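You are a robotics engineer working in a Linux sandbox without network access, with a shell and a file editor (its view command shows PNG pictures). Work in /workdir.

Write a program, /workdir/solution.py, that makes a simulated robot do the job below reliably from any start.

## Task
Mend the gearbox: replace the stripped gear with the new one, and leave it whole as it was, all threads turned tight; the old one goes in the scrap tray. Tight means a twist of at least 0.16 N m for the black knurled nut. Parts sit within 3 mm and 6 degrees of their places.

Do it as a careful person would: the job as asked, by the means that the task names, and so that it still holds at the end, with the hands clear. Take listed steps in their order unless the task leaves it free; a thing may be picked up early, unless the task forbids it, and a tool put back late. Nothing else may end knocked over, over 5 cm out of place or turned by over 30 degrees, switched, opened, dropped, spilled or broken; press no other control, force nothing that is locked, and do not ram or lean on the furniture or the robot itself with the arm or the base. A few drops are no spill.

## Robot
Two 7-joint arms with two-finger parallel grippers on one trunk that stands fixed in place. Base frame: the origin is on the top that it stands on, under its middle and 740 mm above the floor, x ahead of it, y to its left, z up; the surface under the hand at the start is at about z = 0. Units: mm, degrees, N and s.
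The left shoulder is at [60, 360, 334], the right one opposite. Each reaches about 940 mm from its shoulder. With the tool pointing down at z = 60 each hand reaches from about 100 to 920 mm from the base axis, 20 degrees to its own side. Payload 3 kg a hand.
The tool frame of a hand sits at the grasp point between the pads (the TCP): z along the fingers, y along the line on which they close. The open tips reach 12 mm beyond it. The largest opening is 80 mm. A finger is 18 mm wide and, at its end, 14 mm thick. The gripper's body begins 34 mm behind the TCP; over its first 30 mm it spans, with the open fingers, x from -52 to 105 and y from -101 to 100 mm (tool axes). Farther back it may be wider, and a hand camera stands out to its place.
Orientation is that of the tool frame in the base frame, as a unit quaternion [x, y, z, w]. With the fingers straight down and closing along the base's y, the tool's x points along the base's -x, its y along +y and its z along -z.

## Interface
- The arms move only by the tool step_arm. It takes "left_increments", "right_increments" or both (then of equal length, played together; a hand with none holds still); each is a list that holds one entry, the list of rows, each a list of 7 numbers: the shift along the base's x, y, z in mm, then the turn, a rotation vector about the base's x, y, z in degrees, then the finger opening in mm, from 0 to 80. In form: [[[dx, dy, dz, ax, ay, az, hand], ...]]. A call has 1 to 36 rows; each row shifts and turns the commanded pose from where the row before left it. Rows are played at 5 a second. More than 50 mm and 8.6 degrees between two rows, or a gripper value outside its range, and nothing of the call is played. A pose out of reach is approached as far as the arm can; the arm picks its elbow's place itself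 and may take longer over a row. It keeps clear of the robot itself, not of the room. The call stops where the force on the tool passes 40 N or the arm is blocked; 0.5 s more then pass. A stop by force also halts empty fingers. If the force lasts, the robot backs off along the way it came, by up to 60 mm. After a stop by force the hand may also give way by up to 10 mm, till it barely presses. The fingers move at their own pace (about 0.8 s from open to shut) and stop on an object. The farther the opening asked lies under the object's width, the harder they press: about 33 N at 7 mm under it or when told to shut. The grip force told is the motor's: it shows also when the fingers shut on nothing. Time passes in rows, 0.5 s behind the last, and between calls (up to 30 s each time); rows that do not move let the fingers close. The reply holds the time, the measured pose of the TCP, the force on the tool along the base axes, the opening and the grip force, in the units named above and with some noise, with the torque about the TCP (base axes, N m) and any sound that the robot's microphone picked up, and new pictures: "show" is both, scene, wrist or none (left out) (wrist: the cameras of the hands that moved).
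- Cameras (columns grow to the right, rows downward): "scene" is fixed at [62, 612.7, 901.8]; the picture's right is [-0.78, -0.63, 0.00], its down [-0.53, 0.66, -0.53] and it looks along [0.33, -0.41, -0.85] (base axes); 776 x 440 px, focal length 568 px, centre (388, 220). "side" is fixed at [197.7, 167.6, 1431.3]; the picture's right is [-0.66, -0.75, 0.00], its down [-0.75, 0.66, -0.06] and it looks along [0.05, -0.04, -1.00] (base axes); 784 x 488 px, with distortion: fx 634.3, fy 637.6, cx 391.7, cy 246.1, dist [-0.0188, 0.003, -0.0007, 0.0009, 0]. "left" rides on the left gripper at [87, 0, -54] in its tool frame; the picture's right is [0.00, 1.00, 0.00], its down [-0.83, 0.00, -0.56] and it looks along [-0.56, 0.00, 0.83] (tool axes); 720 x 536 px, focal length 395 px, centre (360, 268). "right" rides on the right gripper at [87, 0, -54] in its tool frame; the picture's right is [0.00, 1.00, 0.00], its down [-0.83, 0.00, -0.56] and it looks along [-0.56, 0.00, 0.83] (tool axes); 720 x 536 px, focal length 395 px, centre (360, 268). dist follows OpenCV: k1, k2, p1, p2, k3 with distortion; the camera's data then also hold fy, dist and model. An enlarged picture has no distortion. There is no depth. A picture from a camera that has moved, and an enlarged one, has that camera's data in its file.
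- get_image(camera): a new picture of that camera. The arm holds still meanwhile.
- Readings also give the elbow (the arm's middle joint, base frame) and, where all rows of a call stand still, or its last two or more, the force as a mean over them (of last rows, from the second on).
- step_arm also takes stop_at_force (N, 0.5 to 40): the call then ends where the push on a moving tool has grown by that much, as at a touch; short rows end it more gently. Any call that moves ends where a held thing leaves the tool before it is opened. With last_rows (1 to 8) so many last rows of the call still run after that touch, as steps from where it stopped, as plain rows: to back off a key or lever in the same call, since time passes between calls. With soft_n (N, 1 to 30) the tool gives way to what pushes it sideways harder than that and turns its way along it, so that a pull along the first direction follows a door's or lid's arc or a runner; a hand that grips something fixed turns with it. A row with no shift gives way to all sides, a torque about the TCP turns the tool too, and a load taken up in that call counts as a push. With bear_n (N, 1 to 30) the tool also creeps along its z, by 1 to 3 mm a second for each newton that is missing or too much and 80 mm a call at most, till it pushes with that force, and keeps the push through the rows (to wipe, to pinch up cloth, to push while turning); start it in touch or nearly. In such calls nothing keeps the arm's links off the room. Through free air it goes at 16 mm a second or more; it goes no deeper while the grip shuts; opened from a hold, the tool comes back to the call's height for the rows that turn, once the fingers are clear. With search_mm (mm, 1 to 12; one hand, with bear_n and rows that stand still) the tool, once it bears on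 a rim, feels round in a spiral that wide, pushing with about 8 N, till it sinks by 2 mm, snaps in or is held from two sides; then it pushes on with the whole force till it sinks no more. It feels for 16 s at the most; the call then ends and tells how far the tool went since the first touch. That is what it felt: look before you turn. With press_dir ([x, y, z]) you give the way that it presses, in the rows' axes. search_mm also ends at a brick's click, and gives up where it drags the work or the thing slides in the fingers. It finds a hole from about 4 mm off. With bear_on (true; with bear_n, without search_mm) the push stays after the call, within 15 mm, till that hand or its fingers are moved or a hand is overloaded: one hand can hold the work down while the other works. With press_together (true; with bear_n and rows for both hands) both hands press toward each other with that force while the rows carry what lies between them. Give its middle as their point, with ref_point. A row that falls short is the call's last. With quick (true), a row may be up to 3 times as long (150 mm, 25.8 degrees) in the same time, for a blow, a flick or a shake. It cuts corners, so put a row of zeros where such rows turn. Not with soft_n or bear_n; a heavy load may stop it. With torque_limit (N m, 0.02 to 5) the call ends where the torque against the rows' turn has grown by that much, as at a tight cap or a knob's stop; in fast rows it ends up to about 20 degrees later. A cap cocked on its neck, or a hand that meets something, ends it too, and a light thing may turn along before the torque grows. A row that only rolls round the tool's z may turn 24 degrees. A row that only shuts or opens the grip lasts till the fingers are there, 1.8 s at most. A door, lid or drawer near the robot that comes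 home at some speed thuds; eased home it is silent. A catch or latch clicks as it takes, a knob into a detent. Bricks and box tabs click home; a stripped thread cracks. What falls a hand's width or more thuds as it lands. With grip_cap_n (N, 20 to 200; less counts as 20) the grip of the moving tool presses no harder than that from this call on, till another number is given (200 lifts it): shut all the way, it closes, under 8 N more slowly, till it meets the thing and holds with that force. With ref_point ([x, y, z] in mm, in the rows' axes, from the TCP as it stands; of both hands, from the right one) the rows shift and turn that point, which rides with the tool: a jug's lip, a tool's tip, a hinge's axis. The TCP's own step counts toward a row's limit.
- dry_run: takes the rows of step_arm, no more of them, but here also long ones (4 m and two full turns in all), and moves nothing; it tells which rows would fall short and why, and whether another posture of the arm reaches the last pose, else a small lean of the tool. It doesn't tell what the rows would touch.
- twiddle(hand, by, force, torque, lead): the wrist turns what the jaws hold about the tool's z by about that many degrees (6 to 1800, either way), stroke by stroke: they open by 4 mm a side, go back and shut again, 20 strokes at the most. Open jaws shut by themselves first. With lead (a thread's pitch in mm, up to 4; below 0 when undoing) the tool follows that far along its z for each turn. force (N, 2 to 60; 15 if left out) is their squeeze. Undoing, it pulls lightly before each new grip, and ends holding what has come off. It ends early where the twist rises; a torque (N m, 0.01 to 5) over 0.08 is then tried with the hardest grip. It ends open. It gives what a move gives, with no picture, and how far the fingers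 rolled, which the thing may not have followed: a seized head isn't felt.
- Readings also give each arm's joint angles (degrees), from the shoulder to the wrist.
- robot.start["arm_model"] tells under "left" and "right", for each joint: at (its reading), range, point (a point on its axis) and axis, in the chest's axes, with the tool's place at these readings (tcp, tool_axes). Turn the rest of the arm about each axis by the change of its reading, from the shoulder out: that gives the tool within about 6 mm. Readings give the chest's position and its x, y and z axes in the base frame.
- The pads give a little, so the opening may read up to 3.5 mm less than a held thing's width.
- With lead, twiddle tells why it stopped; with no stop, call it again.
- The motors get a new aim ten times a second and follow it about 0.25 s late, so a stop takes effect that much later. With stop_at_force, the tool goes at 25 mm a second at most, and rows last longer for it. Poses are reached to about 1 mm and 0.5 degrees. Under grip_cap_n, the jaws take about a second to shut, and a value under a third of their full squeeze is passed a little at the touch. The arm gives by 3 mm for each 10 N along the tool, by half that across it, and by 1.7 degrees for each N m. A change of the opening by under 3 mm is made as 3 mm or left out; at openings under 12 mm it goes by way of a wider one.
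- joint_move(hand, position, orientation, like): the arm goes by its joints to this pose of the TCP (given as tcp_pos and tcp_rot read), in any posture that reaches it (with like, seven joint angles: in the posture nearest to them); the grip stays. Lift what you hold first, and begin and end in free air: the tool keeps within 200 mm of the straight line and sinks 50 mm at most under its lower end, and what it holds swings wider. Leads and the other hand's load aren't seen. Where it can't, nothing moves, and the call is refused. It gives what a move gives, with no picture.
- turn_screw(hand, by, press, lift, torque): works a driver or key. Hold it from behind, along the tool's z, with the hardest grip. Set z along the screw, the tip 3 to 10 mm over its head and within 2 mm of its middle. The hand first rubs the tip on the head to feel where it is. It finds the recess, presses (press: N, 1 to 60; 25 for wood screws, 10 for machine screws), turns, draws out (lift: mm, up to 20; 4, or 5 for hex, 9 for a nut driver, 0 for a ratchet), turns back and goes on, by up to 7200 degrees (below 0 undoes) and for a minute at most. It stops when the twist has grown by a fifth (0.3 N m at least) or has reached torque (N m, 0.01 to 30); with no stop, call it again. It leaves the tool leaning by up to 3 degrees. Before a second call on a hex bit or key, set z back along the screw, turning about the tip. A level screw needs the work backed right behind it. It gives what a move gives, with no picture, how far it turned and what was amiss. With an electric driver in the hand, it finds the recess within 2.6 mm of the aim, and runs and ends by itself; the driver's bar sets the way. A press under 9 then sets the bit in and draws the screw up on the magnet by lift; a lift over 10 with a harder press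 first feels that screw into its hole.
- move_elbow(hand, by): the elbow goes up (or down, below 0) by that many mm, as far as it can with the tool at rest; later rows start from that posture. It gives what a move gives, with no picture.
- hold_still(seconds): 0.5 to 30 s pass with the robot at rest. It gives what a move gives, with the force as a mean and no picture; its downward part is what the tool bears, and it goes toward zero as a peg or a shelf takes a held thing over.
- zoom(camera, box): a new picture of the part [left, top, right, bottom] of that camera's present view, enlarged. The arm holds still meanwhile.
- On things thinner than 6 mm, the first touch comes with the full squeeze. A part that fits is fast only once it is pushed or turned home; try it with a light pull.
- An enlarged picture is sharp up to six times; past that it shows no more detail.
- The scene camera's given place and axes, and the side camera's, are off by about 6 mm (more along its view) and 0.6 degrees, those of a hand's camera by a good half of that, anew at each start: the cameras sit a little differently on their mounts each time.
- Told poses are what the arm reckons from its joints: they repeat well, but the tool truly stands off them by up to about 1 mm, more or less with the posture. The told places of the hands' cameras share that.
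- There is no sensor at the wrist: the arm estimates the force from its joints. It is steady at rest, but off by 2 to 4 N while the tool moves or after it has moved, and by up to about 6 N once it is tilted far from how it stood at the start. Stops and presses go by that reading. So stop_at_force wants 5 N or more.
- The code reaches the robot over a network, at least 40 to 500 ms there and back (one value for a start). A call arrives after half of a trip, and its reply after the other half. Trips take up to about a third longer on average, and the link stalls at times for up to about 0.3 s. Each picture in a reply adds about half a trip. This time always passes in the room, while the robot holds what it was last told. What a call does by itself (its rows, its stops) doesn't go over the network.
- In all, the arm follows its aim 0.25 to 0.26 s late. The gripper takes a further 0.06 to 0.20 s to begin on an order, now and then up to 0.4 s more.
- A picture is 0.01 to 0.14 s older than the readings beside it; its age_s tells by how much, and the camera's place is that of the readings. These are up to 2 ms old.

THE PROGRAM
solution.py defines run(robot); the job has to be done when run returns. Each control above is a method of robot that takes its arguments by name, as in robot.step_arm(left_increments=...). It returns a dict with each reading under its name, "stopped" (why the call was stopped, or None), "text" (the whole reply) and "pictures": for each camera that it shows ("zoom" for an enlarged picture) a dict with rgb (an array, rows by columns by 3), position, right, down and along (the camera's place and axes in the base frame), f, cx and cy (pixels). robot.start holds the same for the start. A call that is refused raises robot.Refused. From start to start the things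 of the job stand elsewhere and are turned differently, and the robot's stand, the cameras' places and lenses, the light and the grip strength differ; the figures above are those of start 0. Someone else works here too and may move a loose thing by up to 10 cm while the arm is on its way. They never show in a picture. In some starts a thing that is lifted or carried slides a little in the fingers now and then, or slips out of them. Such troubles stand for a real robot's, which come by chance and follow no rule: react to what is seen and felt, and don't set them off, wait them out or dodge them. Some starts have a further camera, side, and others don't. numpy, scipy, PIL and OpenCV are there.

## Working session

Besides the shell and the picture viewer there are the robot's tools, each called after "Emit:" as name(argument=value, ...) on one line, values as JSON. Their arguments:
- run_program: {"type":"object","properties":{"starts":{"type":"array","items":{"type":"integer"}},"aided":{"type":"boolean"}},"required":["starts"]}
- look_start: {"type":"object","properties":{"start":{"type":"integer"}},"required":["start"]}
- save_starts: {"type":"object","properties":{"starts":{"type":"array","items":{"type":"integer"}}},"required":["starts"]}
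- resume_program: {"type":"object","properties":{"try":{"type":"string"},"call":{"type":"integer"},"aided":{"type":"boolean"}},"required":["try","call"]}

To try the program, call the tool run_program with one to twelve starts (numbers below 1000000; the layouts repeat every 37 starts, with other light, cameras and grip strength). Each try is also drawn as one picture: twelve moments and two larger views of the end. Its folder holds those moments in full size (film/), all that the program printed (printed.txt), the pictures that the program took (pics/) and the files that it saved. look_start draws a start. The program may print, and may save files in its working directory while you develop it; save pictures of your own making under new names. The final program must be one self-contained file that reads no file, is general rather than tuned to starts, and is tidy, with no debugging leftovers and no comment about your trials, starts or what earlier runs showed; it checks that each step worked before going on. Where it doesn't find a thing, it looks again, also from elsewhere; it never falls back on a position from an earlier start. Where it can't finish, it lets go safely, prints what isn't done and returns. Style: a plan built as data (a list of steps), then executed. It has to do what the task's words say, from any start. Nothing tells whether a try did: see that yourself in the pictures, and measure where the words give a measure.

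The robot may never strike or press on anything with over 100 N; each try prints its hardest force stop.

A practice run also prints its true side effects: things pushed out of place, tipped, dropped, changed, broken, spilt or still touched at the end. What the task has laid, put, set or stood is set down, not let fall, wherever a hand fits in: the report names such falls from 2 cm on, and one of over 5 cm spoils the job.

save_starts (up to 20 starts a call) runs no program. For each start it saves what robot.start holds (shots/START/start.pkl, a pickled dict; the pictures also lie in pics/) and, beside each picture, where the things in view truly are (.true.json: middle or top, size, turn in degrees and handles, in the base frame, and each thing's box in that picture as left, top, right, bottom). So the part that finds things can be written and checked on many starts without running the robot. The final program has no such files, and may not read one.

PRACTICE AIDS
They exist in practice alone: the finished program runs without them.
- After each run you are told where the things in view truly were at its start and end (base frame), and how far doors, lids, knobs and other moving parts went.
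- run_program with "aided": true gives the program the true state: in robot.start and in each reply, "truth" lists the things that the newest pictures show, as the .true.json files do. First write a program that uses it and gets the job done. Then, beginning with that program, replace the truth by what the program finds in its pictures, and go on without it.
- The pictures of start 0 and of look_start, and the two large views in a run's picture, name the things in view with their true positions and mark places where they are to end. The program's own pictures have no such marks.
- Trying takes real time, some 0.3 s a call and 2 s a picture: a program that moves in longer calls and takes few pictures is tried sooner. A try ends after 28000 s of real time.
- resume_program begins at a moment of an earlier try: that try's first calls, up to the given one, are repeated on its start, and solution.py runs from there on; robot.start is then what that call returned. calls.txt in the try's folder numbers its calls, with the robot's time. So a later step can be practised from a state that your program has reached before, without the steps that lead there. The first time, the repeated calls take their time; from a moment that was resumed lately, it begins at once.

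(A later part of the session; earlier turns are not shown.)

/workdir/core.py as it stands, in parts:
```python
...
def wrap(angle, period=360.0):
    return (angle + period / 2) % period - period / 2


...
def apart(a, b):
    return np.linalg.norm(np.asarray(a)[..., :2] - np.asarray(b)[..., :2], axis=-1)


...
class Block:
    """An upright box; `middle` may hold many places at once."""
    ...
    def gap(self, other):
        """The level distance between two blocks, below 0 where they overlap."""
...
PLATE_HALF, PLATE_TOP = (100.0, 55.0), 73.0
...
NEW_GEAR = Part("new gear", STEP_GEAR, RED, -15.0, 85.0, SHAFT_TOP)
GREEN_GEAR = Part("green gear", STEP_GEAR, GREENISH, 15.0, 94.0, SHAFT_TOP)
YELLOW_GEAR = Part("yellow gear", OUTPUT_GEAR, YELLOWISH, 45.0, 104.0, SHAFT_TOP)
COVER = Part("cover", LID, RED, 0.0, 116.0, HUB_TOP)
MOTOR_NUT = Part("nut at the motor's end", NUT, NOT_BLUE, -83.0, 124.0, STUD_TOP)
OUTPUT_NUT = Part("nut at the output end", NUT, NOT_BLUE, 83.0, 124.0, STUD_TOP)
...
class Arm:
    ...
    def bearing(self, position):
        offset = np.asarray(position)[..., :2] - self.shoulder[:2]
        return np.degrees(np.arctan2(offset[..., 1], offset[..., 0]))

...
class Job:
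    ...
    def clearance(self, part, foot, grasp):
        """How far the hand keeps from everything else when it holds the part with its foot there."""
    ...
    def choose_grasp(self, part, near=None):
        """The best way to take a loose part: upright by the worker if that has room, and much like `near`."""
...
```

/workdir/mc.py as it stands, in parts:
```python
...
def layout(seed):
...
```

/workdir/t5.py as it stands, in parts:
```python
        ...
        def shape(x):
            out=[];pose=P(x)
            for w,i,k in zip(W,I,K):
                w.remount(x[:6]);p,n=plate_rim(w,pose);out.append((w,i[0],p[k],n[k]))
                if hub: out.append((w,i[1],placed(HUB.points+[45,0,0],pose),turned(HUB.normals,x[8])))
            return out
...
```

```bash
cd /workdir; cat > t32.py <<'EOF'
# re-evaluate stored MC cases with the present choose_grasp
import pickle,collections,sys
from mc import *
P={q.name:q for q in (COVER,NEW_GEAR,GREEN_GEAR,YELLOW_GEAR,MOTOR_NUT,OUTPUT_NUT)}
def one(x):
    s,bad,o,M,cases=x;J,g=layout(s);res=[]
    for k,(n,L) in enumerate(cases):
        part=P.get(n,NEW_GEAR);J.loose={P[m]:p for m,p in L.items()}
        G=J.choose_grasp(part);p=J.loose[part]
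        if G is None: kind='none'
        else:
            c=J.clearance(part,p[:3],G)
            kind='tight' if c<1 else 'ok' if G.arm is J.worker and not G.pitch and not getattr(G,'along',0) else 'other'
        B=Block(p[:3],p[3] if part is COVER else J.gearbox[3],part.shape.half)
        res.append((s,k,n[:5],kind,None if G is None else (G.arm.side[0],G.pitch,round(float(wrap(G.yaw-G.arm.bearing(p)))),getattr(G,'along',0),round(float(c),1)),round(float(B.gap(Block(J.gearbox[:3],J.gearbox[3],PLATE_HALF))))))
    return res
if __name__=='__main__':
    out=pickle.load(open('v/mc.pkl','rb'));t=time.time()
    with Pool(2) as Q: R=sum(Q.map(one,out[:int(sys.argv[1])] if len(sys.argv)>1 else out,1),[])
    C=collections.Counter((r[2],r[3]) for r in R)
    for n in sorted({n for n,k in C}): print(n,{k:v for (m,k),v in sorted(C.items()) if m==n})
    print('%.0f s'%(time.time()-t));pickle.dump(R,open('v/t32.pkl','wb'))
EOF
OMP_NUM_THREADS=1 python3 t32.py; python3 t26.py 2>&1 | tail -40
```

```text
cover {'none': 77, 'ok': 240, 'other': 160, 'tight': 27}
first {'none': 13, 'ok': 41, 'other': 85, 'tight': 1}
green {'none': 52, 'ok': 139, 'other': 267, 'tight': 47}
new g {'none': 41, 'ok': 281, 'other': 419, 'tight': 22}
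nut a {'none': 101, 'ok': 521, 'other': 310, 'tight': 84}
yello {'none': 23, 'ok': 306, 'other': 156, 'tight': 23}
290 s
024_start13 312 clear gear cover d 96 dyaw -7.0 [280. 187.] edge -93 [('gearbox f', 93), ('black knu', 127)]
024_start29 365 yellow output gear d 49 dyaw 0.0 [ 239. -116.] edge -44 [('gearbox f', 36), ('scrap tra', 79)]
026_start40 322 black knurled nut d 97 dyaw -21.0 [ 350. -114.] edge -108 [('scrap tra', 106), ('stripped ', 136)]
026_start42 272 new gear d 84 dyaw 3.0 [418. 361.] edge -44 [('yellow ou', 78), ('black knu', 125)]
026_start45 230 new gear d 95 dyaw -2.0 [289. 152.] edge -87 [('clear gea', 22), ('yellow ou', 99)]
026_start47 245 new gear d 74 dyaw 0.0 [270. 265.] edge -85 [('clear gea', 56), ('gearbox f', 116)]
027_start53 21 new gear d 88 dyaw -8.0 [287. 243.] edge -110 [('gearbox f', 154), ('scrap tra', 419)]
027_start55 400 clear gear cover d 61 dyaw -2.0 [287. -64.] edge -94 [('gearbox f', 2), ('black knu', 80)]
027_start58 268 yellow output gear d 63 dyaw 2.0 [ 327. -136.] edge -123 [('scrap tra', 14), ('stripped ', 45)]
027_start59 346 clear gear cover d 63 dyaw -1.0 [412. 299.] edge -61 [('black knu', 19), ('gearbox f', 98)]
027_start88 331 clear gear cover d 93 dyaw 0.0 [439. 328.] edge -28 [('black knu', 81), ('gearbox f', 123)]
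028_start3 23 new gear d 88 dyaw 5.0 [ 234. -112.] edge -55 [('scrap tra', 97), ('gearbox f', 158)]
```

```bash
cd /workdir; grep -h "close_on" runs/02[4-9]*/trace.txt | grep -v " p0>" | sed 's/^ *[0-9]* *[0-9.]* *//' | awk '{$NF=$NF};1' | sed 's/\[.*\]//' | sed 's/ y[-0-9]*//' | sort | uniq -c; ls runs/027_start55; grep -n "find clear\|find cover\|choose_grasp" runs/027_start55/trace.txt | tail -22
```

```text
      1 TROUBLE in close_on : stopped in row 1 (right hand): the force on the tool passed its limit at 40 N (the readings are from after the stop); the commanded pose is now the measured one
      4 TROUBLE in close_on : the fingers didn't get round the cover
      1 TROUBLE in close_on : the fingers didn't get round the nut at the output end
      4 TROUBLE in close_on : the fingers missed the new gear
      1 TROUBLE in close_on : the fingers missed the nut at the motor's end
      2 TROUBLE in close_on : the fingers missed theellow gear
      1 close_on cover  <left p28>
      1 close_on cover  <right p-15>
      1 close_on green gear  <right p-15>
      1 close_on green gear  <right p40>
      5 close_on new gear  <left p28>
     11 close_on new gear  <left p40>
      7 close_on new gear  <right p-15>
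      1 close_on new gear  <right p40>
      1 close_on nut at the motor's end  <right p15>
      1 close_on nut at the motor's end  <right p28>
calls.txt
core_used.txt
film
film.png
log.pkl
pics
printed.txt
solution.py
trace.txt
570: 370  741.0      choose_grasp yellow gear <right y45 p0>
571: 370  741.0      choose_grasp  -> <right y47 p0>
605: 394  780.7     find cover
606: 394  780.7      choose_grasp cover
607: 394  780.7      choose_grasp  -> <right y93 p0>
613: 398  784.8      choose_grasp cover <right y93 p0>
614: 398  784.8      choose_grasp  -> <right y93 p0>
626: 402  796.5     find cover
627: 402  796.5      choose_grasp cover
628: 402  796.5      choose_grasp  -> <right y93 p0>
634: 404  797.8      choose_grasp cover
635: 404  797.8      choose_grasp  -> <right y91 p0>
641: 408  802.6      choose_grasp cover <right y91 p0>
642: 408  802.6      choose_grasp  -> <right y91 p0>
674: 428  843.5      choose_grasp nut at the motor's end
675: 428  843.5      choose_grasp  -> <right y78 p0>
681: 432  848.1      choose_grasp nut at the motor's end <right y78 p0>
682: 432  848.1      choose_grasp  -> <right y82 p0>
808: 524 1017.0      choose_grasp nut at the output end
809: 524 1017.0      choose_grasp  -> <right y78 p0>
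815: 528 1021.7      choose_grasp nut at the output end <right y78 p0>
816: 528 1021.7      choose_grasp  -> <right y81 p0>
```

```bash
cd /workdir; grep -n "TROUBLE" runs/027_start74/trace.txt; awk '/isn.t where a hand/{print NR}' runs/027_start74/trace.txt | head -1 | xargs -I{} sh -c 'sed -n "$(({}-95)),$(({}+12))p" runs/027_start74/trace.txt' | cut -c1-170
```

```text
309: 210  429.7    TROUBLE in set_down : stopped in row 28 (right hand): the held thing left the tool; the commanded pose is now the measured one
443: 269  546.5      TROUBLE in find : the green gear isn't where a hand gets at it
 230  471.3    take stripped gear
 230  471.3     look_at_gearbox 
 231  472.4      . r step [ 0.   0.  29.6  0. ] p [306.2, 341.1, 214.8] F [0.7, 0.0, 0.0] Mz 0.01 op 54.6   
 232  474.7      . r join  p [391.9, 61.9, 215.1] F [2.8, 1.3, -0.8] Mz 0.03 op 54.6 [ 50   7   2 128   0  45 -58]  
 233  475.9      . r step [ -0.2   0.3 -30.1  -0.2] p [391.9, 62.1, 184.4] F [1.3, -0.5, -0.3] Mz 0.09 op 54.6   
 234  475.9      sight_gearbox [376.3 104.5   0.  289.9] 8 3 -> [376.4 104.2   0.  289.9]
 234  475.9     look_at_gearbox  -> ..
 234  475.9     close_on stripped gear [371.3 118.3  85.  289.9] <right y110 p0>
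 235  477.2      . r step [-21.   55.3   0.    0.2] p [370.3, 117.9, 184.8] F [2.1, 0.1, 0.5] Mz 0.06 op 61.6   
 236  480.6      . r step [  1.    0.4 -61.8   0. ] 11.0 p [371.7, 117.9, 121.9] F [1.4, -0.1, -0.1] Mz 0.18 op 61.6   
 237  483.8      . r step [ -0.4   0.4 -23.9   0.2] 8.0 p [371.7, 118.0, 98.8] F [1.5, -0.1, -2.2] Mz 0.19 op 61.6   
 238  485.1      . r step [0. 0. 0. 0.] p [371.4, 117.8, 98.9] F [1.1, 0.2, -2.1] Mz 0.2 op 46.4   
 239  485.1      sight stripped gear [371.7 119.   84.9 289.9] True -> (0.24, [371.1 118.5  84.9 302. ])
 239  485.1     draw_off stripped gear
 240  489.3      . r step [ 0.   0.  39.4  0. ] 9.0 p [371.4, 117.5, 138.7] F [1.0, 0.8, -0.4] Mz -0.15 op 46.4   
 240  489.3     draw_off  -> True
 241  490.5     . r step [ 0.   0.  46.3  0. ] p [371.9, 117.4, 185.0] F [1.3, 0.9, -2.6] Mz -0.01 op 46.4   
 242  493.1   . r step [  44.1 -255.4    0.   -57.9] p [415.6, -138.5, 185.0] F [-0.4, -0.1, -0.4] Mz 0.07 op 46.4   
 243  493.1   set_down [ 416. -142.   16.] 45.00
 244  494.5    . r step [-0.3 -4.1  0.1 -7.3] p [415.9, -142.4, 184.6] F [1.8, 0.1, -1.3] Mz 0.07 op 46.4   
 245  501.2    . r step [  -0.3    0.  -145.7    0. ] 11.0 p [415.9, -142.0, 37.8] F [0.2, 1.1, -1.9] Mz 0.07 op 46.4   
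 246  503.8    . r step [ -0.3  -0.4 -13.9   0. ] 7.0 p [415.7, -141.8, 29.9] F [2.8, -0.2, 0.5] Mz 0.08 op 46.4  ose now lies on the row's line, as far along as the tool
 247  504.8    . r step [0.  0.  1.2 0. ] p [415.6, -141.8, 30.9] F [0.8, -0.6, -1.1] Mz -0.02 op 46.4   
 247  504.8    release 
 248  505.9     . r step [0. 0. 0. 0.] p [415.6, -141.8, 30.9] F [0.8, -0.7, -1.0] Mz -0.03 op 54.6   
 249  507.9    . r step [  0.    0.  154.1   0. ] p [415.1, -142.5, 185.2] F [0.0, -1.1, -2.3] Mz 0.01 op 54.6   
 249  507.9  fit new gear
 249  507.9   take_upright new gear right
 249  507.9    take new gear
 249  507.9     find new gear
 249  507.9      choose_grasp new gear
 249  507.9      choose_grasp  -> <right y138 p0>
 250  509.2      . r step [ 0.   0.  29.8  0. ] p [415.5, -142.2, 215.6] F [2.0, 2.0, -1.1] Mz -0.04 op 54.6   
 251  512.0      . r join  p [370.0, 293.9, 214.4] F [0.9, -1.8, 0.3] Mz 0.0 op 54.6 [ 63  38   2  80  -1  62 -73]  
 252  513.1      . r step [  0.5   0.5 -49.4  -0. ] p [370.9, 294.5, 165.4] F [0.1, -0.3, 0.6] Mz 0.13 op 54.6   
 253  513.1      glimpse new gear [370.5 294.4  12. ] 14 -> (0.87, [370.5 294.4  12.    0. ])
 253  513.1      sight new gear [370.5 294.4  12.    0. ] -> (0.73, [370.4 294.8  12.   30.2])
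 253  513.1      choose_grasp new gear <right y138 p0>
 253  513.1      choose_grasp  -> <right y138 p0>
 253  513.1     find  -> <right y138 p0>
 253  513.1     close_on new gear [370.4 294.8  12.   30.2] <right y138 p0>
 254  514.6      . r step [-0.7 -0.7  0.   0.1] p [370.8, 294.5, 165.5] F [0.2, -0.3, 0.5] Mz 0.13 op 61.6   
 255  520.1      . r step [  -0.4    0.3 -115.5    0. ] 11.0 p [370.4, 294.3, 50.3] F [1.8, 1.2, -0.8] Mz 0.14 op 61.6   
 256  523.5      . r step [ -0.    0.5 -25.3   0.1] 8.0 p [370.5, 294.2, 25.8] F [2.5, 1.2, 0.5] Mz 0.21 op 61.6   
 257  525.4      . r step [0. 0. 0. 0.] p [370.5, 294.1, 25.6] F [2.8, 1.5, 0.7] Mz 0.19 op 46.8   
 258  525.4      sight new gear [370.2 295.3  11.7  30.2] True -> (0.60, [370.  294.8  11.7  30.2])
 259  527.5     . r step [  0.    0.  159.7   0. ] p [370.4, 294.4, 185.3] F [0.5, 1.8, -1.0] Mz -0.1 op 46.8   
 259  527.5   look_at_gearbox 
 260  529.9    . r step [  21.3 -232.5   -0.3  -28.2] p [391.8, 61.0, 184.8] F [4.0, 2.1, -1.7] Mz 0.01 op 46.8   
 261  529.9    sight_gearbox [376.4 104.2   0.  289.9] 8 3 -> [376.7 103.8   0.  290. ]
 261  529.9   look_at_gearbox  -> ..
 261  529.9   sight new gear [392.2  62.5 171.    2.1] True -> (0.35, [391.8  62.1 171.    2.3])
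 262  531.3   . r step [-20.5  55.4   0.   -0.1] p [371.3, 117.0, 185.0] F [0.7, -0.3, -3.2] Mz 0.07 op 46.8   
 263  533.9   . r step [  0.5   0.4 -42.6   0. ] 11.0 p [372.0, 116.7, 142.9] F [0.3, 2.4, -0.5] Mz 0.28 op 46.8   
 264  534.9   . r step [-0.2  0.7 -3.5 -0.1] p [372.1, 116.7, 139.0] F [0.4, 1.1, 0.9] Mz 0.25 op 46.8   
 265  541.6   . r step [  0.    0.  -44.4   0. ] 9.0 p [371.6, 117.5, 98.7] F [1.0, -0.1, -1.2] Mz -0.01 op 46.8  ose now lies on the row's line, as far along as the tool
 266  542.6   . r step [0.  0.  0.6 0. ] p [371.4, 117.8, 99.8] F [-0.7, 0.5, -3.7] Mz -0.09 op 46.8   
 266  542.6   release 
 267  543.8    . r step [0. 0. 0. 0.] p [371.5, 117.8, 99.7] F [-0.9, 0.5, -3.4] Mz -0.09 op 54.6   
 268  545.1   . r step [ 0.   0.  85.3  0. ] p [371.4, 117.7, 184.9] F [0.4, 0.1, -1.5] Mz -0.03 op 54.6   
 268  545.1  fit green gear
 268  545.1   take_upright green gear right
 268  545.1    take green gear
 268  545.1     find green gear
 268  545.1      choose_grasp green gear
 268  545.1      choose_grasp  -> <right y120 p0>
 269  546.5      . r step [ 0.   0.  30.1  0. ] p [371.3, 117.2, 215.0] F [1.3, 0.4, 0.0] Mz -0.1 op 54.6   
 269  546.5      REFUSED joint_move [307.05396069719933, 341.82350129678014, 215.0] it found no way there; nothing moved
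 269  546.5      choose_grasp green gear
 269  546.5      choose_grasp  -> <right y84 p0>
 269  546.5      REFUSED joint_move [307.05396069719933, 341.82350129678014, 215.0] it found no way there; nothing moved
 269  546.5      choose_grasp green gear
 269  546.5      choose_grasp  -> <right y156 p0>
 269  546.5      REFUSED joint_move [307.05396069719933, 341.82350129678014, 215.0] it found no way there; nothing moved
 269  546.5      choose_grasp green gear
 269  546.5      choose_grasp  -> <right y48 p0>
 269  546.5      REFUSED joint_move [307.05396069719933, 341.82350129678014, 215.0] it found no way there; nothing moved
 269  546.5      choose_grasp green gear
 269  546.5      choose_grasp  -> <right y192 p0>
 269  546.5      REFUSED joint_move [307.05396069719933, 341.82350129678014, 215.0] it found no way there; nothing moved
 269  546.5      choose_grasp green gear
 269  546.5      choose_grasp  -> <right y12 p0>
 269  546.5      REFUSED joint_move [307.05396069719933, 341.82350129678014, 215.0] it found no way there; nothing moved
 269  546.5      choose_grasp green gear
 269  546.5      choose_grasp  -> <right y228 p0>
 269  546.5      REFUSED joint_move [307.05396069719933, 341.82350129678014, 215.0] it found no way there; nothing moved
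 269  546.5      choose_grasp green gear
 269  546.5      choose_grasp  -> <right y-24 p0>
 269  546.5      REFUSED joint_move [307.05396069719933, 341.82350129678014, 215.0] it found no way there; nothing moved
 269  546.5      choose_grasp green gear
 269  546.5      choose_grasp  -> <right y120 p0>
 269  546.5      REFUSED joint_move [307.05396069719933, 341.82350129678014, 215.0] it found no way there; nothing moved
 269  546.5      choose_grasp green gear
 269  546.5      choose_grasp  -> <right y84 p0>
 269  546.5      REFUSED joint_move [307.05396069719933, 341.82350129678014, 215.0] it found no way there; nothing moved
 269  546.5      TROUBLE in find : the green gear isn't where a hand gets at it
 269  546.5  recover 
 269  546.5  fit green gear
 269  546.5   take_upright green gear right
 269  546.5    take green gear
 269  546.5     find green gear
 269  546.5      choose_grasp green gear
 269  546.5      choose_grasp  -> <right y156 p0>
 269  546.5      REFUSED joint_move [307.05396069719933, 341.82350129678014, 215.0] it found no way there; nothing moved
 269  546.5      choose_grasp green gear
 269  546.5      choose_grasp  -> <right y48 p0>
 269  546.5      REFUSED joint_move [307.05396069719933, 341.82350129678014, 215.0] it found no way there; nothing moved
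 269  546.5      choose_grasp green gear
```

```bash
cd /workdir; sed -n 455,530p runs/027_start74/trace.txt | cut -c1-170 | grep -v "choose_grasp green"; grep -c REFUSED runs/02[4-7]*/trace.txt | grep -v ":0"; grep -h REFUSED runs/02[4-7]*/trace.txt | grep -v 307.05| cut -c1-200
```

```text
 269  546.5      choose_grasp  -> <right y192 p0>
 269  546.5      REFUSED joint_move [307.05396069719933, 341.82350129678014, 215.0] it found no way there; nothing moved
 269  546.5      choose_grasp  -> <right y120 p-15>
 270  550.8      . r join  p [307.0, 342.4, 214.8] F [2.8, -0.4, -1.4] Mz 0.14 op 54.6 [ 53  38  19  85   0  49 -52]  
 271  551.9      . r step [  0.1  -0.6 -49.8   0.2] p [307.1, 340.9, 164.6] F [2.1, 0.7, 0.2] Mz 0.21 op 54.6   
 272  551.9      glimpse green gear [307.1 341.8  12. ] 14 -> (0.87, [309.1 341.8  12.    0. ])
 272  551.9      sight green gear [309.1 341.8  12.    0. ] -> (0.62, [308.  341.5  12.   12.3])
 272  551.9      choose_grasp  -> <right y120 p-15>
 272  551.9     find  -> <right y120 p-15>
 272  551.9     close_on green gear [308.  341.5  12.   12.3] <right y120 p-15>
 273  553.2      . r step [ 0.2  0.   0.  -0.3] p [307.1, 340.9, 164.8] F [0.3, 1.2, 1.0] Mz 0.17 op 33.5   
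 274  558.6      . r step [   0.9    0.6 -114.8    0. ] 11.0 p [307.3, 341.5, 50.2] F [1.7, 0.3, 0.8] Mz 0.21 op 33.5   
 275  561.0      . r step [  0.7   0.  -14.4   0.1] 8.0 p [308.0, 341.2, 35.8] F [2.9, 0.3, -0.6] Mz 0.19 op 33.5   
 276  562.2      . r step [0. 0. 0. 0.] p [307.9, 341.2, 35.7] F [3.0, 0.6, -0.7] Mz 0.19 op 16.0   
 277  563.9     . r step [  0.    0.  149.3   0. ] p [308.4, 340.8, 185.5] F [2.3, 1.0, -0.9] Mz 0.19 op 16.0   
 277  563.9    free_spot right
 277  563.9    free_spot  -> ([362. 326.  12.], 135.00)
 277  563.9    set_down [362. 326.  12.] 135.00
 278  565.3     . r step [ 53.8 -15.   -0.5  14.8] p [361.8, 325.8, 185.1] F [1.5, -0.1, -3.3] Mz -0.03 op 16.0   
 279  571.9     . r step [   0.4    0.  -140.4    0. ] 11.0 p [362.2, 326.0, 45.9] F [3.0, -0.4, -1.8] Mz 0.12 op 16.0   
 280  575.4     . r step [ -0.   -0.2 -16.2   0. ] 7.0 p [361.8, 325.9, 35.4] F [2.2, -0.2, 0.4] Mz 0.18 op 16.0  ose now lies on the row's line, as far along as the tool
 281  576.4     . r step [0.  0.  1.2 0. ] p [362.0, 325.7, 36.4] F [3.4, -0.4, -2.1] Mz 0.09 op 16.0   
 281  576.4     release 
 282  577.5      . r step [0. 0. 0. 0.] p [362.0, 325.7, 36.3] F [3.1, -0.1, -1.9] Mz 0.09 op 23.8   
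 283  579.3     . r step [  0.    0.  148.7   0. ] p [362.0, 325.8, 184.9] F [3.1, -1.3, -1.9] Mz 0.13 op 23.8   
 283  579.3    take green gear
 283  579.3     find green gear
 283  579.3      choose_grasp  -> <right y135 p0>
 284  580.7      . r step [ 0.   0.  30.1  0. ] p [361.5, 326.0, 215.0] F [3.8, -0.8, -0.7] Mz 0.0 op 23.8   
 285  582.1      . r join  p [361.6, 325.6, 214.6] F [0.1, -0.4, 0.3] Mz -0.02 op 23.8 [ 65  44   2  71  -2  65 -68]  
 286  583.2      . r step [  0.2   0.3 -49.6  -0. ] p [361.7, 325.8, 165.1] F [0.4, -2.4, -1.2] Mz 0.05 op 23.8   
 287  583.2      glimpse green gear [361.8 325.9  12. ] 14 -> (0.87, [361.8 325.9  12.    0. ])
 287  583.2      sight green gear [361.8 325.9  12.    0. ] -> (0.62, [361.9 326.6  12.   27.3])
 287  583.2      choose_grasp  -> <right y135 p0>
 287  583.2     find  -> <right y135 p0>
 287  583.2     close_on green gear [361.9 326.6  12.   27.3] <right y135 p0>
 288  584.6      . r step [-0.3 -0.1  0.  -0.1] p [361.7, 325.9, 165.3] F [0.4, -2.4, -1.3] Mz 0.05 op 62.0   
 289  590.2      . r step [   0.2    0.7 -115.3    0. ] 11.0 p [361.8, 326.1, 49.9] F [1.4, -0.7, 1.0] Mz 0.17 op 62.0   
 290  593.5      . r step [  0.1   0.5 -24.9  -0.1] 8.0 p [361.7, 326.1, 26.0] F [0.1, 1.7, -1.0] Mz 0.13 op 62.0   
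 291  595.2      . r step [0. 0. 0. 0.] p [361.8, 326.2, 26.0] F [0.5, 1.3, -0.6] Mz 0.1 op 46.4   
 292  595.2      sight green gear [362.  327.2  11.7  27.3] True -> (0.50, [361.4 327.1  11.7  27.1])
 293  597.4     . r step [  0.    0.  159.3   0. ] p [361.9, 325.9, 184.7] F [0.4, -0.6, -0.7] Mz 0.06 op 46.4   
 293  597.4   look_at_gearbox 
 294  600.0    . r step [  30.2 -264.4    0.3  -25.3] p [392.3, 60.8, 184.6] F [1.1, 0.7, -2.2] Mz 0.0 op 46.4   
 295  600.0    sight_gearbox [376.7 103.8   0.  290. ] 8 3 -> [376.3 104.4   0.  289.9]
 295  600.0   look_at_gearbox  -> ..
 295  600.0   sight green gear [392.3  62.1 170.5   1.7] True -> (0.26, [391.8  62.3 170.5   1.4])
 296  601.4   . r step [-11.   28.2   0.    0.2] p [381.6, 89.4, 184.8] F [0.9, 0.9, 0.4] Mz 0.06 op 46.4   
 297  604.0   . r step [ -0.2   0.7 -42.    0. ] 11.0 p [381.2, 90.6, 142.6] F [2.5, 0.5, 0.5] Mz 0.21 op 46.4   
 298  604.9   . r step [ 0.2 -0.5 -2.8  0.1] p [381.9, 89.9, 140.2] F [1.8, 1.6, -1.2] Mz 0.19 op 46.4   
 299  607.2   . r step [  0.    0.  -36.2   0. ] 9.0 p [381.7, 89.5, 133.5] F [1.6, 0.4, 2.1] Mz 0.18 op 46.4  ose now lies on the row's line, as far along as the tool go
 300  608.3   . r step [0.  0.  4.5 0. ] p [381.7, 89.7, 137.2] F [2.1, 3.1, -0.5] Mz 0.06 op 46.4   
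 301  609.3   . r step [ 0.1 -0.6  0.   0.1] p [381.7, 89.7, 137.1] F [2.2, 3.1, -0.6] Mz 0.05 op 46.4   
 302  614.7   . r step [  0.    0.  -33.1   0. ] 9.0 p [381.3, 89.4, 108.5] F [2.2, -1.0, 1.9] Mz 0.24 op 46.4  ose now lies on the row's line, as far along as the tool g
 303  615.6   . r step [0.  0.  0.6 0. ] p [381.3, 89.5, 109.2] F [0.5, -0.4, 0.1] Mz 0.15 op 46.4   
 303  615.6   release 
 304  616.8    . r step [0. 0. 0. 0.] p [381.3, 89.5, 109.2] F [0.5, -0.3, 0.3] Mz 0.15 op 54.6   
 305  618.2   . r step [ 0.   0.  75.8  0. ] p [381.4, 89.4, 184.7] F [0.8, 1.7, -0.4] Mz -0.06 op 54.6   
 305  618.2  fit yellow gear
 305  618.2   take_upright yellow gear right
 305  618.2    take yellow gear
 305  618.2     find yellow gear
 305  618.2      choose_grasp yellow gear
 305  618.2      choose_grasp  -> <right y-24 p0>
 306  619.5      . r step [ 0.   0.  30.3  0. ] p [380.9, 89.5, 215.3] F [1.3, -1.6, -0.7] Mz -0.07 op 54.6   
 306  619.5      REFUSED joint_move [282.0, 258.0, 215.0] it found no way there; nothing moved
 306  619.5      choose_grasp yellow gear
 306  619.5      choose_grasp  -> <right y-24 p0>
 306  619.5      REFUSED joint_move [282.0, 258.0, 215.0] it found no way there; nothing moved
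 306  619.5      choose_grasp yellow gear
 306  619.5      choose_grasp  -> <right y72 p28>
runs/027_start74/trace.txt:15
 306  619.5      REFUSED joint_move [282.0, 258.0, 215.0] it found no way there; nothing moved
 306  619.5      REFUSED joint_move [282.0, 258.0, 215.0] it found no way there; nothing moved
```

```bash
cd /workdir; cat > t33.py <<'EOF'
import glob,re,numpy as np,pickle
from core import *
rows=[]
for f in sorted(glob.glob('runs/02[4-7]*/log.pkl')):
    F=open(f,'rb');best={}
    while 1:
        try: x=pickle.load(F)
        except EOFError: break
        if not isinstance(x,tuple) or len(x)!=3: continue
        n,kw,rep=x
        if n!='joint_move': continue
        h=kw['hand'];p=np.array(kw['position']);w=p-210*Rotation.from_quat(kw['orientation']).apply([0,0,1.])
        o=np.array([60,360 if h=='right' else -360])
        d=apart(w,o)
        if d<best.get(h,(1e9,))[0]: best[h]=(round(d),round(apart(p,o)),p.round(),rep['left_joint angles'] if h=='right' else '')
    print(f[5:16],best.get('right'),best.get('left',[0])[0])
EOF
python3 t33.py | cut -c1-150; grep -m3 " l join" runs/027_start74/trace.txt | cut -c1-150
```

```text
024_start1/ (282, 282, array([330., 278., 215.]), [-35.2, -29.0, -1.3, 130.2, -0.7, 78.9, -36.3]) 359
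024_start13 (449, 411, array([330.,  50., 520.]), [-35.9, -28.9, -0.8, 130.1, -0.5, 78.9, -36.4]) 310
024_start17 (251, 213, array([226., 226., 215.]), [-35.8, -28.9, -0.9, 130.0, -0.4, 78.9, -36.5]) 1012
024_start29 (267, 267, array([318., 294., 215.]), [-35.4, -29.0, -1.0, 130.2, -0.5, 78.7, -36.3]) 378
024_start4/ (274, 274, array([302., 231., 215.]), [-35.1, -29.0, -1.3, 130.2, -0.6, 78.6, -36.0]) 1012
024_start9/ (449, 411, array([330.,  50., 520.]), [-36.2, -28.9, -0.6, 130.0, -0.2, 79.0, -36.9]) 260
025_start1/ (376, 376, array([238.,  29., 230.]), [-36.0, -28.9, -0.7, 130.1, -0.3, 78.8, -36.5]) 1012
025_start13 (449, 411, array([330.,  50., 520.]), [-35.9, -29.2, -0.7, 130.3, -0.5, 78.7, -36.5]) 310
025_start17 (347, 385, array([360., 118., 300.]), [-35.8, -28.9, -0.9, 130.0, -0.4, 78.9, -36.5]) 1012
025_start29 (376, 376, array([254.,  37., 230.]), [-35.6, -29.1, -1.0, 130.3, -0.4, 78.6, -36.6]) 1012
025_start4/ (368, 410, array([327.,  49., 300.]), [-36.0, -28.8, -0.7, 130.0, -0.4, 79.1, -36.5]) 1012
025_start41 (371, 415, array([330.,  45., 300.]), [-35.9, -28.7, -0.7, 129.9, -0.4, 78.9, -36.5]) 1012
026_start37 (449, 411, array([330.,  50., 520.]), [-35.8, -28.9, -0.8, 130.1, -0.4, 78.8, -36.5]) 1012
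026_start39 (449, 411, array([330.,  50., 520.]), [-35.9, -29.0, -0.8, 130.1, -0.4, 78.8, -36.5]) 1012
026_start40 (289, 289, array([258., 149., 215.]), [-35.4, -28.9, -1.1, 130.0, -0.8, 78.9, -36.4]) 1012
026_start42 (285, 285, array([224., 127., 215.]), [-35.4, -28.9, -1.1, 130.0, -0.7, 78.9, -36.3]) 330
026_start43 (390, 432, array([368.,  57., 300.]), [-36.0, -29.0, -0.8, 130.2, -0.2, 78.7, -36.7]) 431
026_start44 (270, 216, array([234., 232., 215.]), [-35.9, -29.0, -0.8, 130.1, -0.3, 78.9, -36.4]) 1012
026_start45 (449, 411, array([330.,  50., 520.]), [-36.0, -28.9, -0.8, 130.1, -0.3, 78.8, -36.4]) 304
026_start47 (282, 228, array([268., 266., 215.]), [-35.5, -28.9, -1.1, 130.0, -0.7, 78.9, -36.4]) 1012
026_start48 (407, 500, array([330., -61., 250.]), [-35.7, -28.9, -0.8, 130.1, -0.5, 78.9, -36.6]) 349
026_start49 (401, 495, array([325., -59., 250.]), [-35.6, -28.9, -1.0, 130.0, -0.5, 79.0, -36.5]) 258
026_start51 (449, 411, array([330.,  50., 520.]), [-35.8, -29.0, -0.8, 130.2, -0.5, 78.8, -36.5]) 1012
026_start52 (264, 215, array([222., 218., 215.]), [-36.0, -28.8, -0.7, 130.0, -0.3, 78.9, -36.6]) 1012
027_start53 (372, 468, array([312., -35., 250.]), [-35.6, -28.9, -0.9, 130.1, -0.5, 78.9, -36.6]) 241
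027_start55 (276, 276, array([233., 146., 215.]), [-35.1, -29.0, -1.4, 130.1, -0.7, 78.8, -36.2]) 1012
027_start56 (420, 510, array([347., -62., 250.]), [-35.8, -28.9, -0.9, 130.1, -0.4, 78.9, -36.6]) 269
027_start57 (336, 336, array([260.,  90., 230.]), [-36.1, -29.0, -0.6, 130.1, -0.3, 78.9, -36.6]) 1012
027_start58 (257, 257, array([308., 292., 215.]), [-35.3, -28.9, -1.2, 130.1, -0.6, 78.8, -36.3]) 1012
027_start59 (257, 257, array([221., 159., 215.]), [-35.6, -28.9, -1.0, 130.0, -0.5, 78.9, -36.5]) 356
027_start60 (244, 244, array([285., 266., 215.]), [-35.3, -29.0, -1.3, 130.1, -0.6, 78.8, -36.3]) 1012
027_start63 (382, 480, array([305., -52., 250.]), [-36.0, -29.0, -0.7, 130.2, -0.3, 78.7, -36.6]) 244
027_start74 (243, 243, array([282., 263., 215.]), [-35.2, -28.9, -1.3, 130.1, -0.6, 78.8, -36.2]) 479
027_start76 (241, 241, array([260., 226., 215.]), [-35.5, -28.9, -1.1, 130.1, -0.5, 78.9, -36.3]) 422
027_start80 (257, 268, array([299., 239., 215.]), [-35.3, -29.0, -1.3, 130.1, -0.7, 78.8, -36.3]) 428
027_start88 (263, 263, array([323., 361., 215.]), [-35.5, -28.8, -1.1, 130.0, -0.6, 79.1, -36.4]) 371
   1    1.7   . l join  p [380.0, 599.9, 450.4] F [-0.4, 1.8, 0.2] Mz -0.09 op 80.0 [-36 -29  -1 130   0  79 -36]  
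   5   11.3      . l join  p [379.4, 104.5, 270.2] F [-0.1, 1.1, -0.3] Mz 0.15 op 80.0 [ 32  -1   7 127   0  84   0]  
   7   13.2      . l join  p [379.0, 101.3, 250.1] F [-0.6, -0.1, 1.7] Mz 0.17 op 80.0 [ 36  -4  11 135 -20  74 -32]  
```

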